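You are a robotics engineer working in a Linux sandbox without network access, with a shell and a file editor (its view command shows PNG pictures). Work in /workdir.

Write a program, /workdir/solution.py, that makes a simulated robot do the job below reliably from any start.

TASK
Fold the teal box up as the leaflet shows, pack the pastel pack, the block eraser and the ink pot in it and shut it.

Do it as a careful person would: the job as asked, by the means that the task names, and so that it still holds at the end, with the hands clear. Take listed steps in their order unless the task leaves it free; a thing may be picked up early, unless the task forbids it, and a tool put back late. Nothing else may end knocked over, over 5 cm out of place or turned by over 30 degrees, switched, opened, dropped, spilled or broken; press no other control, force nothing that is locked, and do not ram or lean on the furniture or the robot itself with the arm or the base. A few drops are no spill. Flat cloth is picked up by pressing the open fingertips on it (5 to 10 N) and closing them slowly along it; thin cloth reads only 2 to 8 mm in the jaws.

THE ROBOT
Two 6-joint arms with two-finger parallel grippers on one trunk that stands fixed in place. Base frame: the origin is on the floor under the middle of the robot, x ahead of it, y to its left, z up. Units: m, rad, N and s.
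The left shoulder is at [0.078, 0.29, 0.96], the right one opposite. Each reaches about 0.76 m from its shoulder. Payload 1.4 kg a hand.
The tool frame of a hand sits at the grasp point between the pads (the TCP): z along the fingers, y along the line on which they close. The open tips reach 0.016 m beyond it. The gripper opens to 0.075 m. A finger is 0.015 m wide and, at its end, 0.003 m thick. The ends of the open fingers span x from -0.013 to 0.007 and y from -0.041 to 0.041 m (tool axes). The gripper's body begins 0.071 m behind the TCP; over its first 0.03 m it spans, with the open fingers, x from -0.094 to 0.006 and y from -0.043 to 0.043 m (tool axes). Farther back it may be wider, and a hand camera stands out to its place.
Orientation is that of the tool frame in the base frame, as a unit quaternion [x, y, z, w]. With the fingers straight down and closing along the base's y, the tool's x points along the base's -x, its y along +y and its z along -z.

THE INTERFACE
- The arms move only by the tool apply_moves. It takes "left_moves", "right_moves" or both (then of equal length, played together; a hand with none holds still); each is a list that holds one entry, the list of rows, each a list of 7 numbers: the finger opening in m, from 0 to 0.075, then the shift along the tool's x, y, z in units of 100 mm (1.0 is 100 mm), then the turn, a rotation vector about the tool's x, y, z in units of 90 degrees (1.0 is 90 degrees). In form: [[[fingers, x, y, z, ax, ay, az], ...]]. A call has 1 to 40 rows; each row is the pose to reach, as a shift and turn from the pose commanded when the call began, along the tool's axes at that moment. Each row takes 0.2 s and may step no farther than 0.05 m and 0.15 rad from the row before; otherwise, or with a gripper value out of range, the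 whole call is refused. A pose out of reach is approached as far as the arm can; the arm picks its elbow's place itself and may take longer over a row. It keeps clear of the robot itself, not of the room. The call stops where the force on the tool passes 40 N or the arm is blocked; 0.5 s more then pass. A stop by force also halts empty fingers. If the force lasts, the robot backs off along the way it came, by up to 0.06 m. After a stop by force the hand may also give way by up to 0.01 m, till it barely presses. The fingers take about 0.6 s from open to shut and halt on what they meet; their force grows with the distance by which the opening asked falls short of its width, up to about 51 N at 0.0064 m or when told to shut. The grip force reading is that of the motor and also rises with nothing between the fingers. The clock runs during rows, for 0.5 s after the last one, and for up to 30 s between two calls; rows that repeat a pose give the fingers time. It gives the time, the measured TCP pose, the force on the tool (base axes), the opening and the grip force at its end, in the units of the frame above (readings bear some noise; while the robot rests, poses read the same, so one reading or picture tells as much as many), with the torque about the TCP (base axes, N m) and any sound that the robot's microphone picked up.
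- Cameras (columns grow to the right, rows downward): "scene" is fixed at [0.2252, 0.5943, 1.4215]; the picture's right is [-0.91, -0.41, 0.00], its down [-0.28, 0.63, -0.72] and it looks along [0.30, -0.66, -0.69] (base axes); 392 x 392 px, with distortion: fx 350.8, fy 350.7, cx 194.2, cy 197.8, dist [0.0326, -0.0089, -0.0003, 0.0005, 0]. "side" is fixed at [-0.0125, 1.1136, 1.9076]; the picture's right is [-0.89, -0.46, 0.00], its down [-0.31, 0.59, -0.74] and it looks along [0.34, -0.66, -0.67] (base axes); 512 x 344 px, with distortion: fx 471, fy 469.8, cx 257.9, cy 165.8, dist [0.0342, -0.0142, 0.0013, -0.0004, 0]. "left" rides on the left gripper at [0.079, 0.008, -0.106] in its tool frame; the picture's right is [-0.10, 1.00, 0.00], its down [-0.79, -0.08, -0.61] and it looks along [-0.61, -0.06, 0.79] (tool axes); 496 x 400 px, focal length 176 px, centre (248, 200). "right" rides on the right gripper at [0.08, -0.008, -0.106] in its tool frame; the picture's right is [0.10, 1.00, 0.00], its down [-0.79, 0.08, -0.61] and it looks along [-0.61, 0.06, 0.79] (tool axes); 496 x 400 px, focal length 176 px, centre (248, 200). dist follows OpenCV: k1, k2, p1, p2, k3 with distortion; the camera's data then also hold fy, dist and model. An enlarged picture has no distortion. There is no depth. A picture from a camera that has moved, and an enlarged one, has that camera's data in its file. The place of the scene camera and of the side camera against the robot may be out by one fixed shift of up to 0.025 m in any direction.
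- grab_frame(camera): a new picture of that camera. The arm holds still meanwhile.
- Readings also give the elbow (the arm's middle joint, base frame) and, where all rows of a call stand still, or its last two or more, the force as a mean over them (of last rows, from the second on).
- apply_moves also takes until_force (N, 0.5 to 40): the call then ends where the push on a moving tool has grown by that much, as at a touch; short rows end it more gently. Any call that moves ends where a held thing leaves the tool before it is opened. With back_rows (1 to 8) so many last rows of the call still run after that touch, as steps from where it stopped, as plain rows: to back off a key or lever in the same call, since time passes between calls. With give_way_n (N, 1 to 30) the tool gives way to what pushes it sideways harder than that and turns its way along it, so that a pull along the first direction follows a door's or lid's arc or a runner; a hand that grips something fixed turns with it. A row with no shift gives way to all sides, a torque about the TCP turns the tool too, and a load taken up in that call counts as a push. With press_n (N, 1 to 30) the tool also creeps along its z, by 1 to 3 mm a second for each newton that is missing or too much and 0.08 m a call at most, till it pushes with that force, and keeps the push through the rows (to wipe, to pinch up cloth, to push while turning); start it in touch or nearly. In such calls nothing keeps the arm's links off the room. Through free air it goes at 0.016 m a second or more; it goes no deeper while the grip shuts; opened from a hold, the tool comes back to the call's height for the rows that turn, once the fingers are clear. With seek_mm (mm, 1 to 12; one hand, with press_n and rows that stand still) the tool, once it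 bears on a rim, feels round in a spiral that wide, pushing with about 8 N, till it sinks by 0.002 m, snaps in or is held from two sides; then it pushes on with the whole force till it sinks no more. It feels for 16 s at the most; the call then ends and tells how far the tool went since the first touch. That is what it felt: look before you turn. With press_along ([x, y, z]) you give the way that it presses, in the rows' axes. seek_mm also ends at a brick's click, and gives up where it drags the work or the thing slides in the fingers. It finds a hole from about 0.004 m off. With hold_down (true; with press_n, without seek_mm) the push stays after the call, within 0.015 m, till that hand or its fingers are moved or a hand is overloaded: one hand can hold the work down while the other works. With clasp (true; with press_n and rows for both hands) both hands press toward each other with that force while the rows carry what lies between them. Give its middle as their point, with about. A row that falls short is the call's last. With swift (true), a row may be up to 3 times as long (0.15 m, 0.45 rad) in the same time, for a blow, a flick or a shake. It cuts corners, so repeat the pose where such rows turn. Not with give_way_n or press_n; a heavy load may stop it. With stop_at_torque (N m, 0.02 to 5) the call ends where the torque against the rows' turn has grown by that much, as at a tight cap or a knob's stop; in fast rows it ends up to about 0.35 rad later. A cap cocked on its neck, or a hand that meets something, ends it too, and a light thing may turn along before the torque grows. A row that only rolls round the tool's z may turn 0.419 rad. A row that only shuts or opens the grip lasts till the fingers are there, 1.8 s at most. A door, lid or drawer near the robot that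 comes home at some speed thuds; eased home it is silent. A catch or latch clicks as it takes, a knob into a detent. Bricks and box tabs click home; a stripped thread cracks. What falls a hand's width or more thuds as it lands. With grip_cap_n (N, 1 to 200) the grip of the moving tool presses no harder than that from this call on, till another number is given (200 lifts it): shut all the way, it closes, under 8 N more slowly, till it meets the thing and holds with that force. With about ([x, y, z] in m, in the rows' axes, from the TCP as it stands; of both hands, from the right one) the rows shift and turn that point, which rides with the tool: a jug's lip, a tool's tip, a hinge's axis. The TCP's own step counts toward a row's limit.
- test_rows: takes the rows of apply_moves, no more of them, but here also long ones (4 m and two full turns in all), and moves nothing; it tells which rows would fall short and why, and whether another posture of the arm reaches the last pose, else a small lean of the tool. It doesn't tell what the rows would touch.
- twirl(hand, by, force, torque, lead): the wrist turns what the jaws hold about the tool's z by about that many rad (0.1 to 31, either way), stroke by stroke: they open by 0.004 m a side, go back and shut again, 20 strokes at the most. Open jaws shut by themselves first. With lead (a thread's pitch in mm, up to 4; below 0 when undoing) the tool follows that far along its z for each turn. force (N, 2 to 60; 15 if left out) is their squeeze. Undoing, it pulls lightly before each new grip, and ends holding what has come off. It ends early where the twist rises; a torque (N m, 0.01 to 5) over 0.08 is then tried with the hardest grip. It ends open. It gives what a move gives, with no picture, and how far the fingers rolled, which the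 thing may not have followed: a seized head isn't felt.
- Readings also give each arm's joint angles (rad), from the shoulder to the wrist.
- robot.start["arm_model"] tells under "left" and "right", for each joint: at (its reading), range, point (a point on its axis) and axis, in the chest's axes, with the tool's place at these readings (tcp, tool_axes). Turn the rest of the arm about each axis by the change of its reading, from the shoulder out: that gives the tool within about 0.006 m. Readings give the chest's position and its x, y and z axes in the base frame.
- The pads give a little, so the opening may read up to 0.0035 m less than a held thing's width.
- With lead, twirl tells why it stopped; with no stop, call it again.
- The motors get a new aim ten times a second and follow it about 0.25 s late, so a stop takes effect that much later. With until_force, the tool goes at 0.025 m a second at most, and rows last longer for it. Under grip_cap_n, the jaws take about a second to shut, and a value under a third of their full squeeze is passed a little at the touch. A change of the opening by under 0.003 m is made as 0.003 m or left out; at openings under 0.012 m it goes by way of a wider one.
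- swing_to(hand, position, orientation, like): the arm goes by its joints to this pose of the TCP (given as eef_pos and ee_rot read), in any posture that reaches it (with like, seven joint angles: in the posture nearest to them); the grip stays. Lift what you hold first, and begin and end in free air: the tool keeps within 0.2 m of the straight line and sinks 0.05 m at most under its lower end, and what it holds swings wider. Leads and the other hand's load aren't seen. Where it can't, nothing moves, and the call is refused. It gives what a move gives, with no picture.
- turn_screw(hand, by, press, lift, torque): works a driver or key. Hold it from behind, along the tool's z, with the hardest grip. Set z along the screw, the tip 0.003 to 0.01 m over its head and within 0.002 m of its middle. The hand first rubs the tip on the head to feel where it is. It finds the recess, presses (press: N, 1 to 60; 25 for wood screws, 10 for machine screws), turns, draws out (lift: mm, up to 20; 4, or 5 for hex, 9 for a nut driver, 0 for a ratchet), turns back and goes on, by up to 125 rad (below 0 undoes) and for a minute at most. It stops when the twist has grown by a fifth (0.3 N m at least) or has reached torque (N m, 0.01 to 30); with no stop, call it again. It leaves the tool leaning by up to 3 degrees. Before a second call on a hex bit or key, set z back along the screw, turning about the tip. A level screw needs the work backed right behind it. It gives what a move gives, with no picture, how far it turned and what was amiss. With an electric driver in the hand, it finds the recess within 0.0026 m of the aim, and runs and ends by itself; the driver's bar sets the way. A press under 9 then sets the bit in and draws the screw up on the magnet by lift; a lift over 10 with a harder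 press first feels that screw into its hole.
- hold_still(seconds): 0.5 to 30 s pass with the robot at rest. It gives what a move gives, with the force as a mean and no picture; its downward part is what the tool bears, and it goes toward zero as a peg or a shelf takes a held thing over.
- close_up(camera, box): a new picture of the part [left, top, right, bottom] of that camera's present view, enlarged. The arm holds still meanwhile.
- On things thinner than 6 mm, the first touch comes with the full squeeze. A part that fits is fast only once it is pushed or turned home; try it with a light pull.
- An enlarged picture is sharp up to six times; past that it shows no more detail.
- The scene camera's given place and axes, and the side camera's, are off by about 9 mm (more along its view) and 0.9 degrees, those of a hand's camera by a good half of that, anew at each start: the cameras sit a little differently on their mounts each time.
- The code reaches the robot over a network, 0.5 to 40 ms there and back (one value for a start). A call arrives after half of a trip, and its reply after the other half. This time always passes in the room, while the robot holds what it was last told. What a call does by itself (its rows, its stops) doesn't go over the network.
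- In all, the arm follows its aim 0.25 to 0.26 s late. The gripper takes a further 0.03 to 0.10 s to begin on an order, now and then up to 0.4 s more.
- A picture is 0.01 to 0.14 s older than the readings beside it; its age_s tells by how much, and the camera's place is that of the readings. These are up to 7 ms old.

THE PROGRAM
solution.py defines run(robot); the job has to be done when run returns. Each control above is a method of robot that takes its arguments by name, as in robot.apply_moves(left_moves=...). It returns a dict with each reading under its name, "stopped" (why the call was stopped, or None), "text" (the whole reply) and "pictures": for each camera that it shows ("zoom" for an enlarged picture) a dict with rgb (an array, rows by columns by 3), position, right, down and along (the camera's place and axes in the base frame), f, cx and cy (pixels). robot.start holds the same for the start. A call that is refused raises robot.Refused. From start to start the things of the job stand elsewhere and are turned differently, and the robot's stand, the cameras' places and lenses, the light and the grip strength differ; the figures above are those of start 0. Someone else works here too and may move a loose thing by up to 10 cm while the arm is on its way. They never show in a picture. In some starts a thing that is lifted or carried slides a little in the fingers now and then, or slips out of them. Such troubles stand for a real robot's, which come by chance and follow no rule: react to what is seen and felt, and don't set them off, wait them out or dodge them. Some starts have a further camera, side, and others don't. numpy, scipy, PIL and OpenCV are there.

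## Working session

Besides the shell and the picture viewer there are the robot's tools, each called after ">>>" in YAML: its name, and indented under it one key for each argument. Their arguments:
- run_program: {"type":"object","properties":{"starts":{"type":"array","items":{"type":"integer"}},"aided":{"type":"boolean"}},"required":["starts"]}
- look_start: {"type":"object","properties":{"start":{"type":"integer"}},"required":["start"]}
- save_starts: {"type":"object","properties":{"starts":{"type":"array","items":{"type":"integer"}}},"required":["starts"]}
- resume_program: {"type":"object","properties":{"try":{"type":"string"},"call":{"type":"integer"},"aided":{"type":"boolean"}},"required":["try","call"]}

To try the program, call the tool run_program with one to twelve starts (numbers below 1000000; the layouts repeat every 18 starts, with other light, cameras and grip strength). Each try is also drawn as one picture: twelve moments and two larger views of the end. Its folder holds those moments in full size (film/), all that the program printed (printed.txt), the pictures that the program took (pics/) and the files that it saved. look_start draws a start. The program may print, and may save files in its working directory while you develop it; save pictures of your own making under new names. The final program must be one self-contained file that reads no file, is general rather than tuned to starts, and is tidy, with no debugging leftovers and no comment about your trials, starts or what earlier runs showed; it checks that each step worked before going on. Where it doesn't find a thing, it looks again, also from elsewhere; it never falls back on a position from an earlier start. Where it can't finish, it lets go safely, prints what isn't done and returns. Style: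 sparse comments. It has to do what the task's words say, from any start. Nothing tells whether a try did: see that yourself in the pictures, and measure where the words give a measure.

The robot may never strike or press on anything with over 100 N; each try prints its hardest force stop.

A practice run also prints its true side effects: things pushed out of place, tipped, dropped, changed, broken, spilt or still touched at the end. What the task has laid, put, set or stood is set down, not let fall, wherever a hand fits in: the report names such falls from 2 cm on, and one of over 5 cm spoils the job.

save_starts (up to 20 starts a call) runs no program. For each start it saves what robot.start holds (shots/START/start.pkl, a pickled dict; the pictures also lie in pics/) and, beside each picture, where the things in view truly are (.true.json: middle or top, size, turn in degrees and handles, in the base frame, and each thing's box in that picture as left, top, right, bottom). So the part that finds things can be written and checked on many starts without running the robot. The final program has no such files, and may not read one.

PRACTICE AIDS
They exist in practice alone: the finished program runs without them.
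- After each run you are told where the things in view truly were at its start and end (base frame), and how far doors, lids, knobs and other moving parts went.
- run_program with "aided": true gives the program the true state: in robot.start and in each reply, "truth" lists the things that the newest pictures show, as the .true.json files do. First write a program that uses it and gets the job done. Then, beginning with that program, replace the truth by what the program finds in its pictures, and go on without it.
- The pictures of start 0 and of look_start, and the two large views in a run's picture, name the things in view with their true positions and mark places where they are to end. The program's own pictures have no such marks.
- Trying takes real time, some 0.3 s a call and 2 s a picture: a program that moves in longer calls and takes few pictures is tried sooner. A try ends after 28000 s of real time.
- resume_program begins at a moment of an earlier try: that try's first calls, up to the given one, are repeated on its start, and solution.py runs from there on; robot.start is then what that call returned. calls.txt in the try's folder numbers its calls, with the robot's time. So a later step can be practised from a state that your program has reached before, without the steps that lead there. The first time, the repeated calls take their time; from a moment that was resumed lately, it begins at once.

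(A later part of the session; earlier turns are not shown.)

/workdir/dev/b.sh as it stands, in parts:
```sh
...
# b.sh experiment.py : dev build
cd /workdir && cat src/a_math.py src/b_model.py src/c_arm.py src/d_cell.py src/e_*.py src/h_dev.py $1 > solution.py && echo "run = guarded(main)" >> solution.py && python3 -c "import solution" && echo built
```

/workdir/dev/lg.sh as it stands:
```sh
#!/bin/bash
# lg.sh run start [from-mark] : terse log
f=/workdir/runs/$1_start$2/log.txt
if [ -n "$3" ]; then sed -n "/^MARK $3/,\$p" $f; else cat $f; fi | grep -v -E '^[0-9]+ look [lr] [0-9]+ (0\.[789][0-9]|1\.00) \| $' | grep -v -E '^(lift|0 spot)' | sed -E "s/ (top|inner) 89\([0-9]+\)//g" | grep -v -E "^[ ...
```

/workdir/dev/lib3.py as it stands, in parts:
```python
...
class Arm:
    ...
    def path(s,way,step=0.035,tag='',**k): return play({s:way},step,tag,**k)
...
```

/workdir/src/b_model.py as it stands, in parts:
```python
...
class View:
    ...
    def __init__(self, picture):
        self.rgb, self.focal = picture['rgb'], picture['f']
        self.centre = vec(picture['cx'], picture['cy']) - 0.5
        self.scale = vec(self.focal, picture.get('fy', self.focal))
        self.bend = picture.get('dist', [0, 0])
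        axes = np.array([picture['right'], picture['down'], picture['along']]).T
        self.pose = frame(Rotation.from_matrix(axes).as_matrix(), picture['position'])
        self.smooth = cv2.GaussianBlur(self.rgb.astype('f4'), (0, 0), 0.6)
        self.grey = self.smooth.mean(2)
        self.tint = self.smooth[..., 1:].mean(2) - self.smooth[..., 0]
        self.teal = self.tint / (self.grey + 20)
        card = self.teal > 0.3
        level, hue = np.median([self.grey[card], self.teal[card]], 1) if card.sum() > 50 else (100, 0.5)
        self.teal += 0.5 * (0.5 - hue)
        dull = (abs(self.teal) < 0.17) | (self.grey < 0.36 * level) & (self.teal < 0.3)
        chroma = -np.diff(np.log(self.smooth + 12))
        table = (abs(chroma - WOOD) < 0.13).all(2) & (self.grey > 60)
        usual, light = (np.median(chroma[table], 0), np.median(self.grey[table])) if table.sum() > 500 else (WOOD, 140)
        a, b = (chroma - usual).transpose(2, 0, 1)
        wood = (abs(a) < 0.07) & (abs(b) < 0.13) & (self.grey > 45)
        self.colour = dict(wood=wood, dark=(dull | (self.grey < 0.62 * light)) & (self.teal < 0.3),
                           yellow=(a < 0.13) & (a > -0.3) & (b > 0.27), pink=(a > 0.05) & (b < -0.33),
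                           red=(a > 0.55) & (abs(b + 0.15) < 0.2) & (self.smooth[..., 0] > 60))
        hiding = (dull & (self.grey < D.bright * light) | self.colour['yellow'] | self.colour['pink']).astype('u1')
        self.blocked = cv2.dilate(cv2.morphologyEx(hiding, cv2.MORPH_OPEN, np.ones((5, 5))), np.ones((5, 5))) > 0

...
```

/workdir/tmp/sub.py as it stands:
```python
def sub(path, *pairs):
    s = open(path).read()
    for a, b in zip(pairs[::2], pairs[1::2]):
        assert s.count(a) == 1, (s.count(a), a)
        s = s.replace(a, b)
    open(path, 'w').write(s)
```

```bash
cd /workdir && cat /tmp/bash_jobs.1000/c9cbef65c888/stdout | tail; ls /tmp/bash_jobs.1000/c9cbef65c888; cat tmp/ev.py; cat tmp/dry3.py; cat tmp/dry.py | head -80; cat tmp/dbg.py
```

```text
built
759
9 380 hits [ 88.58 103.9  159.  ] share [0.658 0.726 0.84 ] unsure [ 1.35   9.105 28.728] known [0.871 2.676 4.257]
0.95 380 hits [ 95.16 107.9  176.  ] share [0.659 0.739 0.839] unsure [ 1.527  5.936 30.385] known [0.883 2.74  4.336]
pid
stderr
stdout
waiter
import sys, glob, pickle, time
sys.path.insert(0, '/workdir')
import solution as S
from solution import *
from multiprocessing import Pool
cv2.setNumThreads(1)
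def view_of(d):
    return View(dict(rgb=d['rgb'], f=d['f'], cx=d['c'][0] + 0.5, cy=d['c'][1] + 0.5, right=U, down=V, along=UP, position=ZERO))
def one(a):
    f, bright = a
    D.bright = bright
    d = pickle.load(open(f, 'rb')); j = restore(Job, None, d['state']); h = j.hands[d['hand']]
    un = dict(j.unsure); fit = j.fit(h, view_of(d))
    err = {k: fit['angles'][k] - d['truth'][k] for k in fit['free'] if k in d['truth'] and k not in ('top', 'inner')}
    return f, fit['hits'], fit['share'], {k: e for k, e in err.items() if k in un}, {k: e for k, e in err.items() if k not in un}, fit['x']
if __name__ == '__main__':
    files = sorted(glob.glob('/workdir/runs/059_start*/look_*.pkl'))[::int(sys.argv[1])]
    out = {}
    for bright in eval(sys.argv[2]):
        with Pool(2) as p: r = out[bright] = p.map(one, [(f, bright) for f in files])
        hits, share = np.array([x[1] for x in r]), np.array([x[2] for x in r])
        e1 = np.abs([e for x in r for e in x[3].values()]); e2 = np.abs([e for x in r for e in x[4].values()])
        print(bright, len(r), 'hits', np.percentile(hits, (2, 10, 50)), 'share', np.percentile(share, (2, 10, 50)), 'unsure', np.percentile(e1, (50, 90, 97)), 'known', np.percentile(e2, (50, 90, 97)), flush=True)
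    pickle.dump(out, open('ev.pkl', 'wb'))
from dry import *
S.spotted = lambda *a: None
class Full(Dry):
    def glance(self, hand, thing):
        if thing.pose is None:
            if getattr(thing, 'seen', False):
                p, R = PUT[0]; T = frame(turn(UP, bearing(*R[:2, 1])), p * [1, 1, 0]); thing.packed = abs(p[1]) < 0.09 and abs(p[0]) < 0.06
                thing.pose = T if thing.packed else self.box() @ T
            else:
                t = self.th[thing.name]; thing.pose = frame(turn(UP, t['yaw']), vec(*t['centre'][:2], self.state[2]))
        thing.seen = True
        return True
    def call(self, control, **a):
        self.clicks += 1
        return Dry.call(self, control, **a)
    def look(self, hand):
        for k in self.unsure:
            if k == 'front' and self.angles['inner' if 'inner' in self.angles else k] == 89.3: self.angles[k] = 89.3
            if k == 'back' and self.angles[k] == 45: self.angles[k] = 38
            if 'ear' in k and self.angles[k] < 80: self.angles[k] = max(self.angles[k], self.was.get(k, 0) + 25); self.was[k] = self.angles[k]
        self.unsure = {}
    def survey(self):
        import traceback
        if len(sys.argv) > 3: print(''.join(l for l in traceback.format_exc().splitlines(True) if 'File' not in l))
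        raise Stop()
class Stop(Exception): pass
PUT = [None]
def say(tag, *h):
    if tag == 'put': PUT[0] = h[0].goal
    if tag.startswith('!!'): print('   ', tag)
S.say = say
for s in eval(sys.argv[1]):
    j = get(s); j.__class__ = Full; j.th = truth(s); j.was = {}
    for h in j.hands.values(): j.anchor(h, h.parked())
    print('== %d edge %.3f' % (s, j.edge)); t0 = time.time()
    for what, done, step in j.steps():
        out = []; j.low = j.keep = 1
        S.log = lambda *a: a[0] in ('pry', 'lift') or out.append(' '.join(map(str, a[1:] if a[0] != 'berth' else a)).replace('right ', '').replace('left ', '').replace('front ear', '').replace('back ear', ''))
        try: j.achieve(what, done, step)
        except (Stop, Trouble) as e: print('  FAIL', what, e, out); break
        if out and (len(sys.argv) > 2 or 'pack' in what) or j.low < 0.008 or j.keep < 0.003: print('  ', what[-14:], '%d/%d' % (min(99, j.low * 1e3), min(99, j.keep * 1e3)), '; '.join(dict.fromkeys(out)))
"""Dry run: perfect tracking, no physics."""
from map2 import *
S.say = lambda *a: None
class Dry(Job):
    low = 1; jm = 9
    def call(self, control, **a):
        if control == 'apply_moves':
            for h in self.hands.values():
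                if h.name + '_moves' in a: h.q, h.tool, h.opening = h.aim, h.sent, h.gap
        if control == 'swing_to':
            h = self.hands[1 if a['hand'] == 'left' else -1]; h.q = np.array(a['like'])[JOINTS]
        return dict(text='', stopped=None)
    def look(self, hand): self.unsure = {}
    def survey(self): raise Trouble('survey')
_expand = Hand.expand
def expand(self, stop, count):
    first = self.aim
    c = _expand(self, stop, count)
    for t in np.linspace(0, 1, min(count, 4) + 1)[1:]:
        q = first + t * (self.aim - first)
        self.cell.low = min(self.cell.low, self.apart(q))
    for k in c:
        p, R, _ = self.chain.forward(k[:6]); x, _, z = (p + HULL @ R.T).T
        self.cell.keep = min(getattr(self.cell, 'keep', 1), np.maximum(x - 0.162, z - 0.858).min())
    return c
Hand.expand = expand
def dry(x, y, yaw, **angles):
    j = get(0); j.__class__ = Dry
    j.state[:] = 0; j.state[:4] = x, y, 0.74, np.radians(yaw); j.angles = {k.replace('_', ' '): v for k, v in angles.items()}
    for h in j.hands.values(): j.anchor(h, h.parked())
    return j
SID = dict(left_side=79, right_side=79)
EAR = dict(SID, left_front_ear=85, right_front_ear=85, left_back_ear=85, right_back_ear=85)
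FRO = dict({k: 89 for k in EAR}, front=89, top=89, inner=89)
WIN = dict(FRO, left_wing=83, right_wing=83)
BAC = dict(WIN, back=38, lid=3)
FLA = dict(BAC, flap=79)
def attempt(j, f):
    plans = []
    S.log = lambda *a: plans.append(a)
    try: f(j)
    except Trouble as e: return 'X', plans
    return '%d/%d' % (min(j.low * 1e3, 99), min(j.keep * 1e3, 99)), plans
def front(j):
    j.raise_front(); j.clicks = 0; j.roll_front()
STEPS = dict(
    ears=(SID, lambda j: [j.fold_ear(s, e) for s in (-1, 1) for e in (1, -1)], lambda P: ','.join(p[2].split(',')[1] for p in P if p[0] == 'plan')),
    rock=(EAR, lambda j: j.rock(-1), lambda P: ' '.join('%d' % p[2] for p in P)),
    front=(dict(EAR, front=28), front, lambda P: ''),
    wings=(FRO, lambda j: [j.fold_up(s, 'wing') for s in (1, 1, -1, -1)], lambda P: ','.join(p[2][6:] for p in P[::2])),
    back=(WIN, lambda j: j.raise_back(), lambda P: ' '.join(ints(p[1]) for p in P)),
    flap=(BAC, lambda j: j.fold_flap(), lambda P: ' '.join(ints(np.r_[p[1:4], p[4] * 100]) for p in P)),
    shut=(FLA, lambda j: (j.lower_lid(), j.tuck_flap()), lambda P: ''))
if __name__ == '__main__':
    for name in sys.argv[2:]:
        ang, f, show = STEPS[name]; print('==', name)
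        xs = eval(sys.argv[1])
        for x in xs:
            row = []
            for y in 0.02, 0.07, 0.12, 0.17, 0.22:
                r, P = attempt(dry(x, y, 0, **ang), f); row.append('%-24s' % (r + ' ' + show(P)))
            print(x, *row, flush=True)
import sys
sys.argv = ['x', '()']
exec(open('dry3.py').read())
def upto(s, name):
    j = get(s); j.__class__ = Full; j.th = truth(s); j.was = {}
    for h in j.hands.values(): j.anchor(h, h.parked())
    S.log = lambda *a: None
    for what, done, step in j.steps():
        if name in what: return j, done, step
        j.achieve(what, done, step)
```

```bash
cd /workdir && W=230 dev/lg.sh 059 9 13 | head -70
```

```text
MARK 13 396 t852 {'front': 89, 'top': 84, 'inner': 95, 'LFE': 90, 'LS': 89, 'RFE': 90, 'RS': 89, 'back': 40, 'RBE': 85, 'LBE': 85, 'RW': 90, 'LW': 89, 'flap': 63}
plan ink pot 6 32 42/12 0/12
399 look r 99 0.62 flap 61(63) | 
399 spot r pot 0.87 83,-330,5 err -2,0,-0
plan ink pot 6 32 5/12 0/12
403 took r@80,-329,-2 e-3,1,-4 f0,0,0 g34 | 
404 over r@-24,46,58 e2,4,-5 f0,-1,2 g34 | 
405 look r 143 0.80 flap 60(63) | 
408 put r@-29,42,3 e-3,0,-2 f0,0,-2 g34 | 
412 look r 142 0.77 | box 0.378 0.099 0 t0
412 spot r pot 0.68 -18,41,77 err 4,1,-13
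MARK 14 412 t886 {'front': 89, 'top': 84, 'inner': 95, 'LFE': 90, 'LS': 89, 'RFE': 90, 'RS': 89, 'back': 40, 'RBE': 85, 'LBE': 85, 'RW': 90, 'LW': 89, 'flap': 63}
416 look r 97 0.66 flap 61(65) | box 0.378 0.099 -1 t0 flap 65
420 lid l@54,0,136 e-10,0,-8 f0,0,0 g0 r@-71,-28,33 e0,0,0 f0,0,0 g0 | back 33 lid -2 flap 63
421 lid l@32,-1,131 e-8,2,-7 f1,-1,0 g0 r@-71,-28,33 e0,0,0 f0,0,0 g0 | 
422 lid l@14,-7,122 e-6,0,-5 f1,0,1 g0 r@-71,-28,33 e0,0,0 f0,0,0 g0 | 
423 69 l@-22,-4,72 e-7,5,-9 f0,1,1 g0 r@-70,-27,33 e1,1,0 f0,-1,1 g0 | 
424 69 l@-19,-5,87 e-4,4,-5 f0,0,0 g0 r@-70,-27,33 e1,1,0 f0,-1,1 g0 | 
425 69 l@-21,-5,81 e-6,4,-7 f0,0,1 g0 r@-70,-27,33 e1,1,0 f0,-1,1 g0 | 
428 over r@-28,-51,96 e-1,-1,-1 f0,0,0 g60 | 
434 caged r@-31,-55,78 e-4,-5,-6 f0,0,2 g60 l@70,-40,29 e-2,0,1 f0,0,1 g0 | 
435 touch r@-30,-51,83 e-2,-1,-1 f0,0,0 g38 l@70,-40,29 e-2,0,1 f0,0,1 g0 | 
436 tucked r@-19,-56,86 e10,-6,2 f0,1,0 g25 l@54,-40,30 e-17,0,2 f0,0,0 g0 | 
437 in r@-21,-58,73 e10,-8,-2 f-1,-1,1 g25 l@54,-40,30 e-18,0,2 f0,0,0 g0 | 
438 upright r@-35,-57,61 e-4,-7,-8 f-1,-1,1 g25 l@65,-42,30 e-7,-2,2 f1,0,-1 g0 | 
439 press r@-33,-52,49 e0,-2,-1 f0,0,-1 g28 l@65,-42,30 e-6,-2,2 f1,0,-1 g0 | 
442 held r@-34,-52,49 e0,-2,-1 f0,0,-1 g28 | 
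446 look l 120 0.67 back 29(34) lid 28(-2) flap 54(63) | 
450 look r 87 0.64 back 29(34) lid 28(-2) flap 54(63) | 
454 lid l@68,-6,139 e-7,-1,-3 f0,0,0 g0 r@-72,-27,32 e-1,1,-1 f0,0,0 g0 | 
455 lid l@38,-4,134 e-5,1,-4 f1,-1,-1 g0 r@-72,-27,33 e-1,1,0 f0,0,0 g0 | 
456 lid l@15,-5,122 e-5,2,-5 f1,-1,-1 g0 r@-71,-27,33 e0,1,0 f0,0,0 g0 | 
457 69 l@-20,-5,73 e-5,4,-8 f-1,1,2 g0 r@-71,-27,33 e0,1,0 f0,0,1 g0 | 
458 69 l@-20,-5,84 e-5,3,-7 f0,0,1 g0 r@-71,-27,33 e0,1,0 f0,0,1 g0 | 
461 over r@-28,-49,96 e-1,1,0 f0,-1,1 g60 | 
466 caged r@-30,-53,79 e-3,-3,-6 f0,-1,2 g60 l@70,-39,29 e-2,1,1 f1,0,1 g0 | 
467 touch r@-28,-51,84 e-1,-1,-1 f0,0,1 g38 l@70,-39,29 e-2,1,1 f1,0,1 g0 | 
468 tucked r@-18,-56,86 e11,-6,2 f0,0,1 g25 l@50,-37,27 e-21,3,-1 f0,0,1 g0 | 
469 in r@-21,-59,74 e11,-9,0 f-1,0,1 g25 l@50,-37,27 e-21,3,-1 f0,0,1 g0 | 
470 upright r@-38,-60,60 e-6,-10,-10 f0,0,0 g25 l@59,-38,26 e-12,2,-2 f1,0,0 g0 | 
471 press r@-34,-55,49 e-1,-5,0 f0,1,-2 g25 l@59,-38,26 e-12,2,-2 f1,0,0 g0 | 
474 held r@-35,-55,49 e-1,-5,0 f0,1,-2 g25 | 
478 look l 118 0.68 back 29(33) lid 26(-2) flap 57(63) | 
482 look r 93 0.64 back 30(33) lid 27(-2) flap 57(63) | 
486 lid l@66,-5,138 e-8,-1,-5 f0,0,1 g0 r@-71,-27,32 e0,1,-1 f0,0,1 g0 | 
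487 lid l@36,-3,134 e-6,1,-4 f1,-1,-1 g0 r@-71,-27,32 e0,1,-1 f0,0,1 g0 | 
488 lid l@14,-5,122 e-6,2,-5 f2,-2,-1 g0 r@-71,-27,32 e0,1,-1 f0,0,1 g0 | 
489 69 l@-20,-4,73 e-5,4,-8 f-1,1,1 g0 r@-71,-27,32 e0,1,-1 f0,-1,1 g0 | 
490 69 l@-21,-5,86 e-6,4,-5 f0,-1,-1 g0 r@-71,-27,32 e0,1,-1 f0,-1,1 g0 | 
494 over r@-28,-48,97 e-1,2,1 f0,0,0 g60 | 
498 caged r@-29,-51,79 e-2,-1,-5 f-1,-1,3 g60 l@72,-39,27 e0,1,-1 f0,0,1 g0 | 
499 touch r@-29,-52,81 e-2,-2,-3 f0,-1,1 g38 l@72,-39,27 e0,1,-1 f0,0,1 g0 | 
500 tucked r@-19,-56,86 e10,-6,2 f0,0,1 g25 l@56,-39,26 e-16,1,-2 f-1,0,1 g0 | 
501 in r@-21,-58,74 e11,-8,0 f-1,-1,1 g25 l@55,-39,26 e-16,1,-2 f-1,0,1 g0 | 
502 upright r@-34,-57,63 e-2,-7,-7 f0,0,0 g25 l@65,-40,25 e-7,0,-3 f0,1,0 g0 | 
503 press r@-32,-54,50 e2,-4,0 f0,1,-2 g28 l@65,-40,26 e-6,0,-2 f0,1,0 g0 | 
506 held r@-32,-53,50 e2,-3,0 f0,1,-1 g28 | 
510 look l 119 0.68 back 28(34) lid 27(-2) flap 54(63) | 
514 look r 97 0.65 back 29(34) lid 27(-2) flap 54(63) | 
520 lid l@66,-5,138 e-8,-1,-5 f0,0,0 g0 r@-71,-27,34 e0,1,1 f1,0,-1 g0 | 
521 lid l@36,-3,133 e-6,1,-4 f1,-1,-1 g0 r@-71,-27,34 e0,1,1 f1,0,-1 g0 | 
522 lid l@15,-6,122 e-5,2,-5 f2,-2,-1 g0 r@-71,-27,34 e0,1,1 f1,0,-1 g0 | 
523 69 l@-20,-4,73 e-5,5,-8 f-1,1,1 g0 r@-71,-27,34 e0,1,1 f1,1,-1 g0 | 
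524 69 l@-21,-5,85 e-5,4,-6 f0,-1,-1 g0 r@-71,-27,34 e0,1,1 f1,1,-1 g0 | 
528 over r@-29,-50,96 e-1,0,0 f1,0,0 g60 | 
533 caged r@-30,-52,79 e-2,-2,-6 f0,-1,3 g60 l@73,-40,28 e1,0,0 f0,0,1 g0 | 
534 touch r@-30,-53,80 e-3,-3,-4 f0,-1,1 g38 l@73,-40,28 e1,0,0 f0,1,1 g0 | 
535 tucked r@-18,-56,87 e11,-6,3 f0,0,1 g25 l@54,-38,25 e-17,2,-3 f-1,0,1 g0 | 
536 in r@-20,-60,73 e11,-10,-1 f-1,0,1 g25 l@54,-39,25 e-17,1,-3 f-1,0,1 g0 | 
537 upright r@-35,-57,63 e-3,-7,-7 f0,-1,0 g25 l@63,-39,25 e-9,1,-3 f0,0,0 g0 | 
```

```bash
cd /workdir; cat /tmp/bash_jobs.1000/c9cbef65c888/stdout | tail -3; ls /tmp/bash_jobs.1000/c9cbef65c888; ps aux | grep -E 'ev.py' | head; ls runs/059_start9 | head -40; ls runs/059_start9/pics | tail -12
```

```text
9 380 hits [ 88.58 103.9  159.  ] share [0.658 0.726 0.84 ] unsure [ 1.35   9.105 28.728] known [0.871 2.676 4.257]
0.95 380 hits [ 95.16 107.9  176.  ] share [0.659 0.739 0.839] unsure [ 1.527  5.936 30.385] known [0.883 2.74  4.336]
0.8 380 hits [ 95.16 108.   177.  ] share [0.661 0.744 0.839] unsure [ 1.526  5.936 30.385] known [0.883 2.701 4.419]
pid
rc
stderr
stdout
waiter
agent    13015  0.0  0.0   4320  2612 ?        S    23:51   0:00 grep -E ev.py
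calls.txt
film
film.png
fit_000.jpg
fit_005.jpg
fit_009.jpg
fit_019.jpg
fit_029.jpg
fit_033.jpg
fit_038.jpg
fit_041.jpg
fit_045.jpg
fit_056.jpg
fit_067.jpg
fit_068.jpg
fit_074.jpg
fit_078.jpg
fit_083.jpg
fit_089.jpg
fit_092.jpg
fit_098.jpg
fit_102.jpg
fit_106.jpg
fit_115.jpg
fit_117.jpg
fit_123.jpg
fit_125.jpg
fit_132.jpg
fit_136.jpg
fit_144.jpg
fit_151.jpg
fit_158.jpg
fit_161.jpg
fit_169.jpg
fit_176.jpg
fit_184.jpg
fit_186.jpg
fit_191.jpg
fit_197.jpg
fit_199.jpg
638_right.json
638_right.png
666_left.json
666_left.png
671_right.json
671_right.png
700_left.json
700_left.png
705_right.json
705_right.png
732_left.json
732_left.png
```

```bash
cd /workdir && python3 - <<'EOF'
import sys; sys.path.insert(0,'tmp')
from sub import sub
sub('src/b_model.py', "D.bright * light", "0.85 * light")
import cv2, numpy as np
a=[cv2.imread('runs/059_start9/fit_%03d.jpg'%n) for n in (412,416,446,450)]
a=[cv2.resize(x,None,fx=.75,fy=.75,interpolation=cv2.INTER_AREA) for x in a]
cv2.imwrite('tmp/v.png', np.vstack([np.hstack(a[:2]),np.hstack(a[2:])]))
EOF
for s in 3 5 6 8 10 11 13; do echo == $s; W=150 dev/lg.sh 059 $s 14 | grep -E 'look|lid l|69 l|tucked|held|MARK 15' | cut -c1-150; done
```

```text
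== 3
410 look r 142 0.83 flap 62(65) | 
414 lid l@61,1,142 e-2,1,-2 f0,-1,-1 g0 r@-73,-26,34 e-2,2,1 f0,0,0 g0 | box 0.356 0.094 -1 t1 back 91 lid 13
415 lid l@38,-2,137 e-2,1,-1 f0,-2,-2 g0 r@-73,-26,34 e-2,2,1 f0,0,0 g0 | box 0.355 0.094 -1 t0 lid 25
416 lid l@16,-6,125 e-4,1,-2 f2,-3,-3 g0 r@-73,-26,34 e-2,2,1 f0,0,0 g0 | lid 38
417 69 l@-7,-10,84 e9,-1,2 f-2,2,0 g0 r@-72,-25,34 e-1,3,1 f1,0,0 g0 | lid 66
418 69 l@-5,-12,80 e10,-3,4 f-2,2,0 g0 r@-73,-25,34 e-2,3,1 f1,0,0 g0 | 
419 69 l@-5,-13,79 e10,-4,5 f-2,2,-1 g0 r@-73,-25,34 e-2,3,1 f0,0,0 g0 | lid 68
428 tucked r@-35,-51,78 e-7,-1,-6 f4,0,0 g25 l@69,-41,30 e-2,-1,2 f-3,0,0 g0 | box 0.354 0.093 -2 t0 back 88 lid 77 flap 100
429 tucked r@-34,-51,78 e-6,-1,-6 f4,0,0 g25 l@69,-41,30 e-3,-1,2 f-3,0,1 g0 | flap 103
430 tucked r@-32,-52,79 e-4,-2,-5 f5,0,0 g25 l@68,-40,30 e-3,0,2 f-4,0,0 g0 | flap 109
436 held r@-35,-54,50 e-2,-4,0 f0,1,-2 g27 | 
440 look l 178 0.74 back 90(87) lid 89(92) flap 65(88) | back 87
MARK 15 440 t887 {'RFE': 90, 'RS': 89, 'front': 89, 'top': 88, 'inner': 91, 'RBE': 89, 'RW': 97, 'back': 87, 'LFE': 90, 'LS': 90, 'lid': 92, 'LBE': 89
== 5
545 look l 126 0.79 LBE 91(86) RW 99(96) | 
550 look l 123 0.80 LBE 91(86) RW 99(96) | 
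557 look r 148 0.78 RW 99(96) | 
561 lid l@62,0,142 e-2,0,-2 f0,-1,-1 g0 r@-72,-26,32 e-1,2,-1 f0,-1,1 g0 | box 0.351 0.110 1 t1 back 91 lid 13
562 lid l@39,-2,137 e-1,1,-1 f0,-2,-3 g0 r@-72,-26,32 e-1,2,-1 f0,-1,1 g0 | box 0.351 0.111 1 t0 lid 25
563 lid l@16,-7,124 e-3,0,-3 f0,-2,-1 g0 r@-72,-25,32 e-1,3,-1 f0,-1,1 g0 | lid 38
564 69 l@-2,-11,85 e13,-2,4 f-3,2,1 g0 r@-72,-25,32 e-1,3,-1 f0,-1,1 g0 | lid 65
565 69 l@-5,-12,77 e11,-3,4 f-2,2,0 g0 r@-74,-25,31 e-3,3,-2 f0,-1,2 g0 | lid 71
577 tucked r@-38,-50,77 e-9,0,-6 f5,1,-1 g23 l@69,-39,28 e-3,1,0 f-3,0,1 g0 | back 87 lid 77 flap 97
578 tucked r@-36,-51,77 e-7,-1,-6 f5,0,-1 g23 l@68,-39,28 e-3,1,0 f-4,0,1 g0 | flap 106
579 tucked r@-34,-52,77 e-6,-2,-6 f6,0,0 g23 l@68,-38,28 e-4,2,0 f-5,0,1 g0 | box 0.349 0.109 1 t0 flap 111
585 held r@-36,-51,50 e-3,-1,1 f1,1,-2 g26 | 
589 look l 145 0.87 RBE 84(89) RW 99(96) flap 64(87) | back 87 lid 93 flap 87
MARK 15 589 t1130 {'LS': 90, 'LFE': 90, 'front': 89, 'LBE': 89, 'top': 88, 'back': 87, 'inner': 91, 'LW': 89, 'RS': 90, 'lid': 93, 'RFE': 90, 'RBE': 8
== 6
420 look r 178 0.79 flap 62(65) | 
424 lid l@60,1,141 e-3,1,-3 f0,-1,-1 g0 r@-72,-26,33 e-1,2,0 f0,-1,1 g0 | box 0.364 0.096 0 t0 back 91 lid 12 flap 66
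425 lid l@41,-2,139 e0,1,1 f1,-2,-2 g0 r@-72,-26,33 e-1,2,0 f0,-1,1 g0 | lid 22
426 lid l@15,-7,125 e-5,0,-3 f2,-3,-3 g0 r@-72,-26,33 e-1,2,0 f0,-1,1 g0 | lid 37
427 69 l@-8,-9,83 e7,0,1 f-2,1,0 g0 r@-72,-26,33 e-1,2,0 f0,-1,1 g0 | lid 66
428 69 l@-9,-10,80 e6,-1,3 f-1,1,-1 g0 r@-73,-25,32 e-2,3,-1 f-1,-1,2 g0 | lid 67
438 tucked r@-36,-48,80 e-7,2,-3 f4,0,0 g26 l@69,-39,26 e-3,1,-2 f-3,1,1 g0 | box 0.363 0.096 -1 t0 back 87 lid 76 flap 94
439 tucked r@-32,-49,81 e-4,1,-2 f4,0,0 g26 l@68,-39,26 e-4,1,-2 f-4,0,1 g0 | flap 104
445 held r@-35,-49,51 e-1,1,1 f0,0,-1 g26 | 
449 look l 107 0.88 LBE 86(89) back 90(87) flap 64(87) | 
MARK 15 449 t916 {'LFE': 90, 'LS': 89, 'front': 89, 'top': 85, 'inner': 94, 'LBE': 89, 'RFE': 90, 'back': 87, 'RS': 89, 'LW': 88, 'RBE': 89, 'lid': 92
== 8
433 look r 163 0.80 flap 62(67) | flap 67
439 lid l@60,-1,144 e-3,-1,0 f0,-1,-2 g0 r@-74,-30,31 e-3,-2,-2 f1,0,-1 g0 | box 0.354 0.103 3 t0 back 91 lid 11 flap 70
440 lid l@42,-4,141 e2,-1,3 f1,-2,-3 g0 r@-74,-30,31 e-3,-2,-2 f1,0,-1 g0 | lid 20
441 lid l@15,-8,126 e-4,0,-2 f2,-3,-4 g0 r@-74,-31,31 e-3,-3,-2 f1,0,-1 g0 | lid 36
442 69 l@-9,-9,82 e7,-1,0 f-2,2,1 g0 r@-74,-31,31 e-3,-3,-2 f1,0,-1 g0 | lid 66
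443 69 l@-13,-8,76 e2,1,-3 f-1,1,1 g0 r@-74,-31,31 e-3,-3,-2 f1,0,-1 g0 | lid 71
444 69 l@-13,-8,83 e3,1,0 f-1,0,-1 g0 r@-74,-31,31 e-3,-3,-2 f1,0,0 g0 | lid 67
455 tucked r@-34,-51,79 e-5,-1,-5 f5,1,-1 g25 l@69,-40,27 e-2,0,-1 f-3,0,1 g0 | box 0.354 0.104 2 t0 back 86 lid 78 flap 100
456 tucked r@-32,-51,80 e-3,-1,-4 f5,1,-1 g25 l@69,-40,27 e-3,0,-1 f-4,0,1 g0 | flap 104
462 held r@-34,-52,50 e0,-2,1 f0,1,-2 g26 | 
466 look l 137 0.90 back 90(87) flap 64(87) | 
MARK 15 466 t938 {'RBE': 89, 'RW': 97, 'RS': 89, 'back': 87, 'lid': 93, 'LW': 89, 'flap': 87, 'RFE': 90, 'LBE': 89, 'front': 89, 'LS': 89, 'LFE': 90, 
== 10
467 lid l@60,1,141 e-3,1,-3 f0,-1,-1 g0 r@-71,-29,33 e0,-1,0 f1,0,-1 g0 | box 0.346 0.112 1 t1 back 91 lid 13
468 lid l@38,-2,137 e-2,1,-1 f0,-2,-2 g0 r@-71,-29,33 e0,-1,0 f1,0,-1 g0 | box 0.346 0.112 1 t0 lid 24
469 lid l@17,-7,126 e-3,0,-1 f0,-1,-2 g0 r@-71,-29,33 e0,-1,0 f1,0,-1 g0 | lid 37
470 69 l@-8,-9,82 e7,0,1 f-2,2,1 g0 r@-71,-30,33 e0,-2,0 f1,0,-1 g0 | lid 67
471 69 l@-8,-10,81 e7,-2,3 f-1,1,0 g0 r@-71,-30,33 e0,-2,0 f1,1,-1 g0 | 
472 69 l@-7,-11,80 e9,-2,5 f-1,1,-1 g0 r@-71,-30,33 e0,-2,0 f1,1,-1 g0 | 
   >> 484 stopped in row 8 (right hand): the held thing left the tool; the commanded pose is now the measured one
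485 tucked r@-36,-52,77 e-7,-2,-7 f4,0,0 g24 l@68,-39,28 e-3,1,0 f-3,0,1 g0 | back 88 lid 77 flap 100
486 tucked r@-35,-52,77 e-6,-2,-7 f5,0,0 g24 l@68,-38,28 e-3,2,0 f-4,-1,0 g0 | box 0.344 0.111 1 t0 flap 105
487 tucked r@-34,-53,78 e-5,-3,-6 f6,0,0 g24 l@67,-38,28 e-5,2,0 f-5,-1,0 g0 | lid 76 flap 110
494 held r@-36,-53,50 e-2,-3,0 f0,1,-2 g27 | 
499 look l 142 0.90 RBE 86(89) LBE 86(89) flap 63(87) | back 87 lid 92 flap 87
MARK 15 499 t980 {'inner': 92, 'top': 87, 'front': 89, 'LFE': 90, 'RFE': 90, 'LS': 89, 'RS': 90, 'back': 87, 'LBE': 89, 'RBE': 89, 'LW': 89, 'lid': 92
== 11
449 look r 99 0.64 | 
454 lid l@60,1,142 e-4,1,-2 f-1,-1,-1 g0 r@-71,-28,32 e0,0,-1 f0,0,1 g0 | box 0.367 0.094 1 t0 back 91 lid 13 flap 66
455 lid l@40,-3,138 e-1,0,0 f-1,-1,-1 g0 r@-71,-28,33 e0,0,0 f0,0,1 g0 | lid 24
456 lid l@16,-7,125 e-4,0,-2 f1,-2,-2 g0 r@-71,-27,33 e0,1,0 f-1,-1,1 g0 | lid 38
457 69 l@-8,-10,83 e7,-1,2 f-2,1,0 g0 r@-71,-27,33 e0,1,0 f0,-1,1 g0 | lid 66
458 69 l@-9,-11,82 e7,-2,4 f-1,0,-2 g0 r@-71,-27,32 e0,1,-1 f-1,-1,1 g0 | 
459 69 l@-7,-12,81 e9,-3,6 f-1,0,-2 g0 r@-71,-27,32 e0,1,-1 f-1,-1,1 g0 | 
470 tucked r@-35,-46,81 e-7,4,-3 f4,0,-1 g24 l@69,-40,29 e-2,0,1 f-3,0,1 g0 | box 0.367 0.094 0 t0 back 88 lid 75 flap 96
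471 tucked r@-34,-47,82 e-5,3,-2 f5,0,-1 g24 l@68,-40,29 e-3,0,1 f-4,0,1 g0 | lid 74 flap 101
477 held r@-34,-47,51 e0,3,2 f0,0,-1 g27 | 
481 look l 141 0.84 RBE 86(89) LBE 86(89) back 90(87) flap 66(88) | back 87
MARK 15 481 t989 {'LBE': 89, 'LS': 89, 'back': 87, 'LW': 89, 'LFE': 90, 'RS': 89, 'lid': 91, 'RBE': 89, 'front': 89, 'top': 85, 'RFE': 90, 'RW': 91, '
== 13
442 look r 85 0.64 lid 5(-0) | 
447 lid l@60,0,144 e-4,0,0 f0,-1,-2 g0 r@-69,-27,34 e2,1,1 f-1,-1,1 g0 | box 0.356 0.111 -1 t1 back 91 lid 13
448 lid l@38,-3,137 e-3,0,-1 f1,-2,-3 g0 r@-69,-27,34 e2,1,1 f-1,-1,1 g0 | box 0.356 0.111 -1 t0 lid 25
449 lid l@18,-8,127 e-2,-1,-1 f1,-3,-3 g0 r@-69,-27,34 e2,1,1 f-1,-1,1 g0 | lid 37
450 69 l@-4,-10,86 e11,-1,5 f-2,1,-1 g0 r@-69,-27,35 e2,1,2 f0,-1,1 g0 | lid 66
451 69 l@-1,-13,82 e14,-4,9 f-1,1,-2 g0 r@-69,-27,34 e2,1,1 f0,-1,1 g0 | lid 68
452 69 l@0,-14,79 e15,-5,11 f-1,1,-3 g0 r@-70,-27,34 e1,1,1 f0,-1,1 g0 | RBE 90 lid 70
464 tucked r@-34,-49,80 e-5,1,-3 f4,0,-1 g25 l@68,-40,29 e-4,0,1 f-2,0,1 g0 | lid 76 flap 95
470 held r@-34,-48,50 e0,2,1 f0,0,-1 g26 | 
474 look l 147 0.91 RBE 85(89) LBE 83(89) back 91(87) lid 89(92) flap 66(87) | 
MARK 15 474 t955 {'front': 89, 'top': 86, 'inner': 93, 'LFE': 90, 'LS': 89, 'RFE': 90, 'back': 87, 'RS': 89, 'LBE': 89, 'RBE': 89, 'RW': 95, 'lid': 92
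```

View /workdir/tmp/v.png

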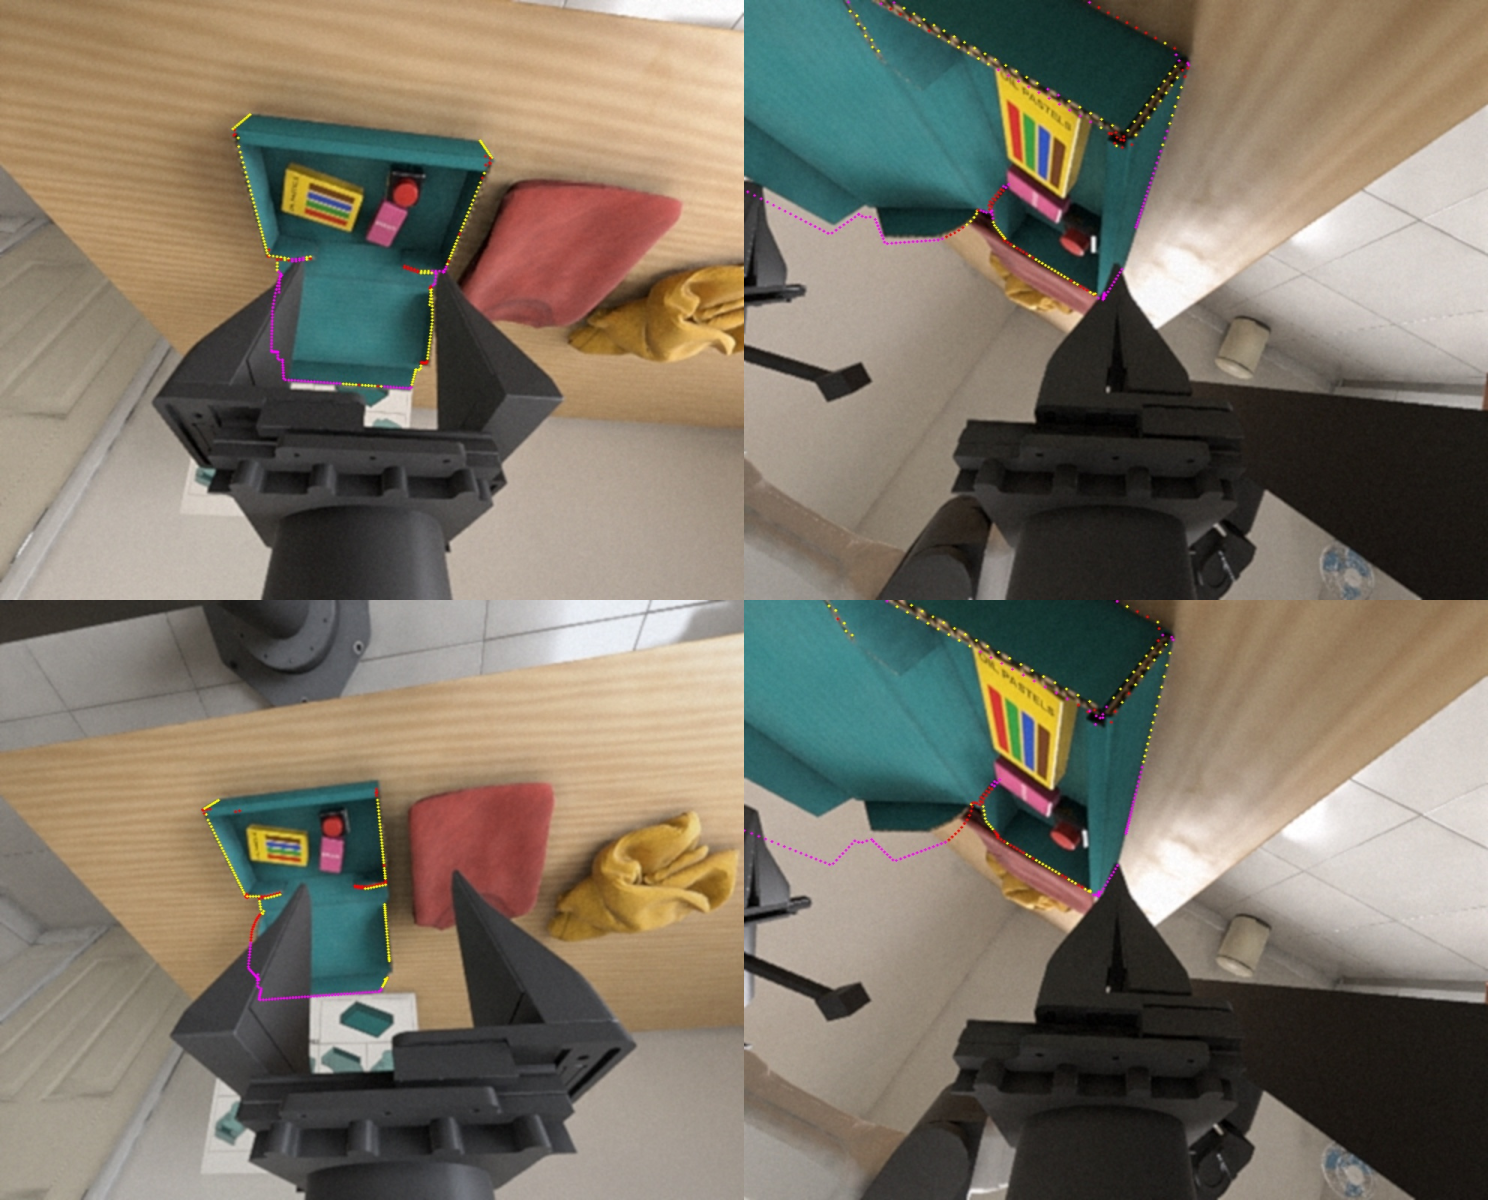

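```bash
cd /workdir && ls runs/059_start2 | grep -v -E '^(fit|look|spot|state)_'; cat runs/059_start2/printed.txt | head; W=170 dev/lg.sh 059 2 13 | head -48; tail -5 runs/059_start2/calls.txt
```

```text
calls.txt
film
film.png
log.txt
pics
printed.txt
solution.py
MARK 13 405 t821 {'LFE': 90, 'front': 89, 'LS': 89, 'top': 86, 'inner': 94, 'LBE': 86, 'back': 39, 'RFE': 90, 'RS': 89, 'LW': 88, 'RBE': 86, 'RW': 92, 'flap': 65}
plan ink pot 6 32 14/20 15/20
409 look r 69 0.84 LW 90(88) | 
409 spot r pot 0.86 221,-200,35 err -4,-4,3
plan ink pot 6 32 35/20 15/20
413 took r@220,-200,1 e-2,0,-1 f0,0,-2 g34 | 
   >> 414 stopped in row 11 (right hand): the held thing left the tool; the commanded pose is now the measured one
415 over r@-15,55,65 e2,1,2 f0,0,0 g0 | 
415 put r@-15,55,65 e2,1,2 f0,0,0 g0 | 
419 spot r pot 0.85 168,-207,3 err -3,1,-4
plan ink pot 6 32 -267/4 -30/4
425 look r 44 0.56 | 
425 spot r pot 0.90 171,-211,38 err -1,-3,31
plan ink pot 6 32 38/8 0/8
429 took r@169,-212,-1 e-2,-1,-3 f0,0,-1 g46 | 
430 over r@-28,42,64 e-2,0,1 f1,0,0 g46 | 
433 put r@-28,41,4 e-2,-1,-1 f0,0,-2 g46 | 
437 look r 84 0.66 | 
437 spot r pot 0.37 -7,258,6 err 24,266,12 TILT 90
439 look r 141 0.58 | 
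439 spot r pot 0.49 134,250,25 err 165,259,31 TILT 90
439 !! pack the things: no hand reaches  | 
444 look l 144 0.56 RBE 77(86) LBE 93(86) | 
447 look r 123 0.53 LBE 83(86) LW 90(88) flap 57(65) | 
450 look l 165 0.68 RBE 95(86) LBE 97(86) back 43(39) lid -5(-0) flap 71(65) | 
berth 373,190 0.0 gain 0.331
455 look l 87 0.49 RBE 94(86) LBE 98(86) back 42(39) lid -3(-0) flap 71(65) | 
455 !! pack the things: the box is not seen where it should be  | 
459 look l 140 0.54 RBE 93(86) LBE 96(86) back 43(39) | 
462 look r 120 0.53 RBE 73(86) LBE 81(86) LW 93(88) flap 61(65) | 
465 look l 170 0.78 RBE 92(86) LBE 94(86) back 41(39) | 
berth 355,190 0.0 gain 0.361
470 look l 109 0.68 RBE 91(86) LBE 93(86) | 
473 carried l@-3,196,25 e2,-1,-1 f0,0,1 g2 | box 0.362 0.185 0 t0
berth 355,190 0.0 gain 0.012
481 carried l@4,102,27 e0,-2,-2 f0,0,1 g2 | 
483 !! pack the things: no hand reaches  | 
487 look l 178 0.69 RBE 83(86) LBE 83(86) LW 98(88) RW 94(92) back 45(39) | 
488 !! pack the things: no hand reaches  | 
490 look l 167 0.68 RBE 82(86) LBE 81(86) LW 100(88) RW 95(92) back 46(39) | 
berth 373,190 0.0 gain 0.017
494 look l 118 0.69 LBE 83(86) LW 100(88) RW 95(92) | 
497 carried l@19,103,24 e1,0,-2 f1,0,1 g2 | box 0.376 0.187 -1 t0
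499 look l 114 0.67 LBE 82(86) LW 99(87) RW 95(92) | 
499 !! pack the things: no hand reaches  | 
503 look l 166 0.72 RBE 82(86) LW 98(87) back 44(39) | 
504 !! pack the things: no hand reaches  | 
506 look l 180 0.75 RBE 89(86) LW 96(87) back 42(39) | 
503 1054.3 s grab_frame
504 1062.5 s apply_moves
505 1064.8 s apply_moves
506 1064.8 s grab_frame
507 1072.8 s apply_moves
```

```bash
cd /workdir && grep -h ' spot ' runs/059_start*/log.txt | awk '{print ($1==0?"start":"later"), $4, $5, $6, $7, $8, $9, $10}' | sort -k1,2 -k3n | awk '$3<0.72' | column -c 200; grep -h ' spot ' runs/059_start*/log.txt | wc -l;  W=170 dev/lg.sh 059 4 12 | head -40
```

```text
168
MARK 12 456 t946 {'RFE': 90, 'inner': 91, 'LFE': 90, 'top': 88, 'front': 89, 'RS': 90, 'LS': 89, 'RBE': 87, 'LBE': 87, 'back': 36, 'LW': 90, 'RW': 94, 'flap': 64}
plan ink pot 6 32 25/32 -255/32
459 look r 53 0.72 lid 2(-1) | 
459 spot r pot 0.56 234,-162,59 err -1,-3,32
plan ink pot 6 32 59/40 0/40
466 took r@235,-163,4 e1,-1,2 f0,0,-3 g37 | 
467 over r@-8,57,63 e0,3,0 f0,-1,0 g37 | 
468 look r 111 0.71 LW 93(90) lid 2(-1) | 
471 put r@-10,55,8 e-2,1,3 f1,1,-3 g37 | 
475 look r 127 0.77 LW 93(90) lid 2(-1) | 
475 spot r pot 0.86 7,49,68 err 4,1,-5
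MARK 13 475 t980 {'RFE': 90, 'inner': 91, 'LFE': 90, 'top': 88, 'front': 89, 'RS': 90, 'LS': 89, 'RBE': 87, 'LBE': 87, 'back': 36, 'LW': 90, 'RW': 94, 'flap': 64}
plan block eraser 3 0 -232/39 -232/39
478 look r 11 0.38 LW 93(90) lid 2(-1) | 
478 spot r eraser 0.92 323,-144,89 err 5,2,0
plan block eraser 3 0 -232/42 -232/42
483 took r@326,-142,18 e3,2,2 f0,0,-4 g0 | 
484 put r@29,-225,17 e7,0,1 f0,1,-5 g0 | 
488 look r 183 0.61 LW 94(90) | 
488 spot r eraser 0.93 26,-234,88 err 7,2,0
plan block eraser 3 0 -63/0 -63/0
492 look r 39 0.65 LW 93(90) lid 2(-1) | 
492 spot r eraser 0.92 23,-237,88 err 4,-1,0
plan block eraser 3 0 -63/0 -63/0
494 took r@25,-236,14 e2,0,-2 f0,0,-3 g0 | 
495 put r@18,-222,15 e12,-12,-1 f-1,3,-4 g0 | 
499 look r 113 0.86 LW 93(90) | 
499 spot r eraser 0.91 14,-224,87 err 1,0,0
plan block eraser 3 0 -61/0 -61/0
502 look r 80 0.76 LW 93(90) lid 3(-1) | 
502 spot r eraser 0.89 14,-223,87 err 1,2,0
plan block eraser 3 0 -61/0 -61/0
507 took r@15,-226,12 e1,-3,-4 f0,0,-2 g0 | 
508 put r@10,-207,13 e3,-13,-3 f-1,2,-3 g0 | 
512 look r 110 0.77 LW 93(90) | 
512 spot r eraser 0.90 12,-217,84 err 2,0,0
plan block eraser 3 0 -60/0 -60/0
516 look r 87 0.74 LW 93(90) lid 2(-1) | 
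516 spot r eraser 0.88 13,-215,85 err 2,1,1
plan block eraser 3 0 -60/0 -60/0bash: column: command not found
```

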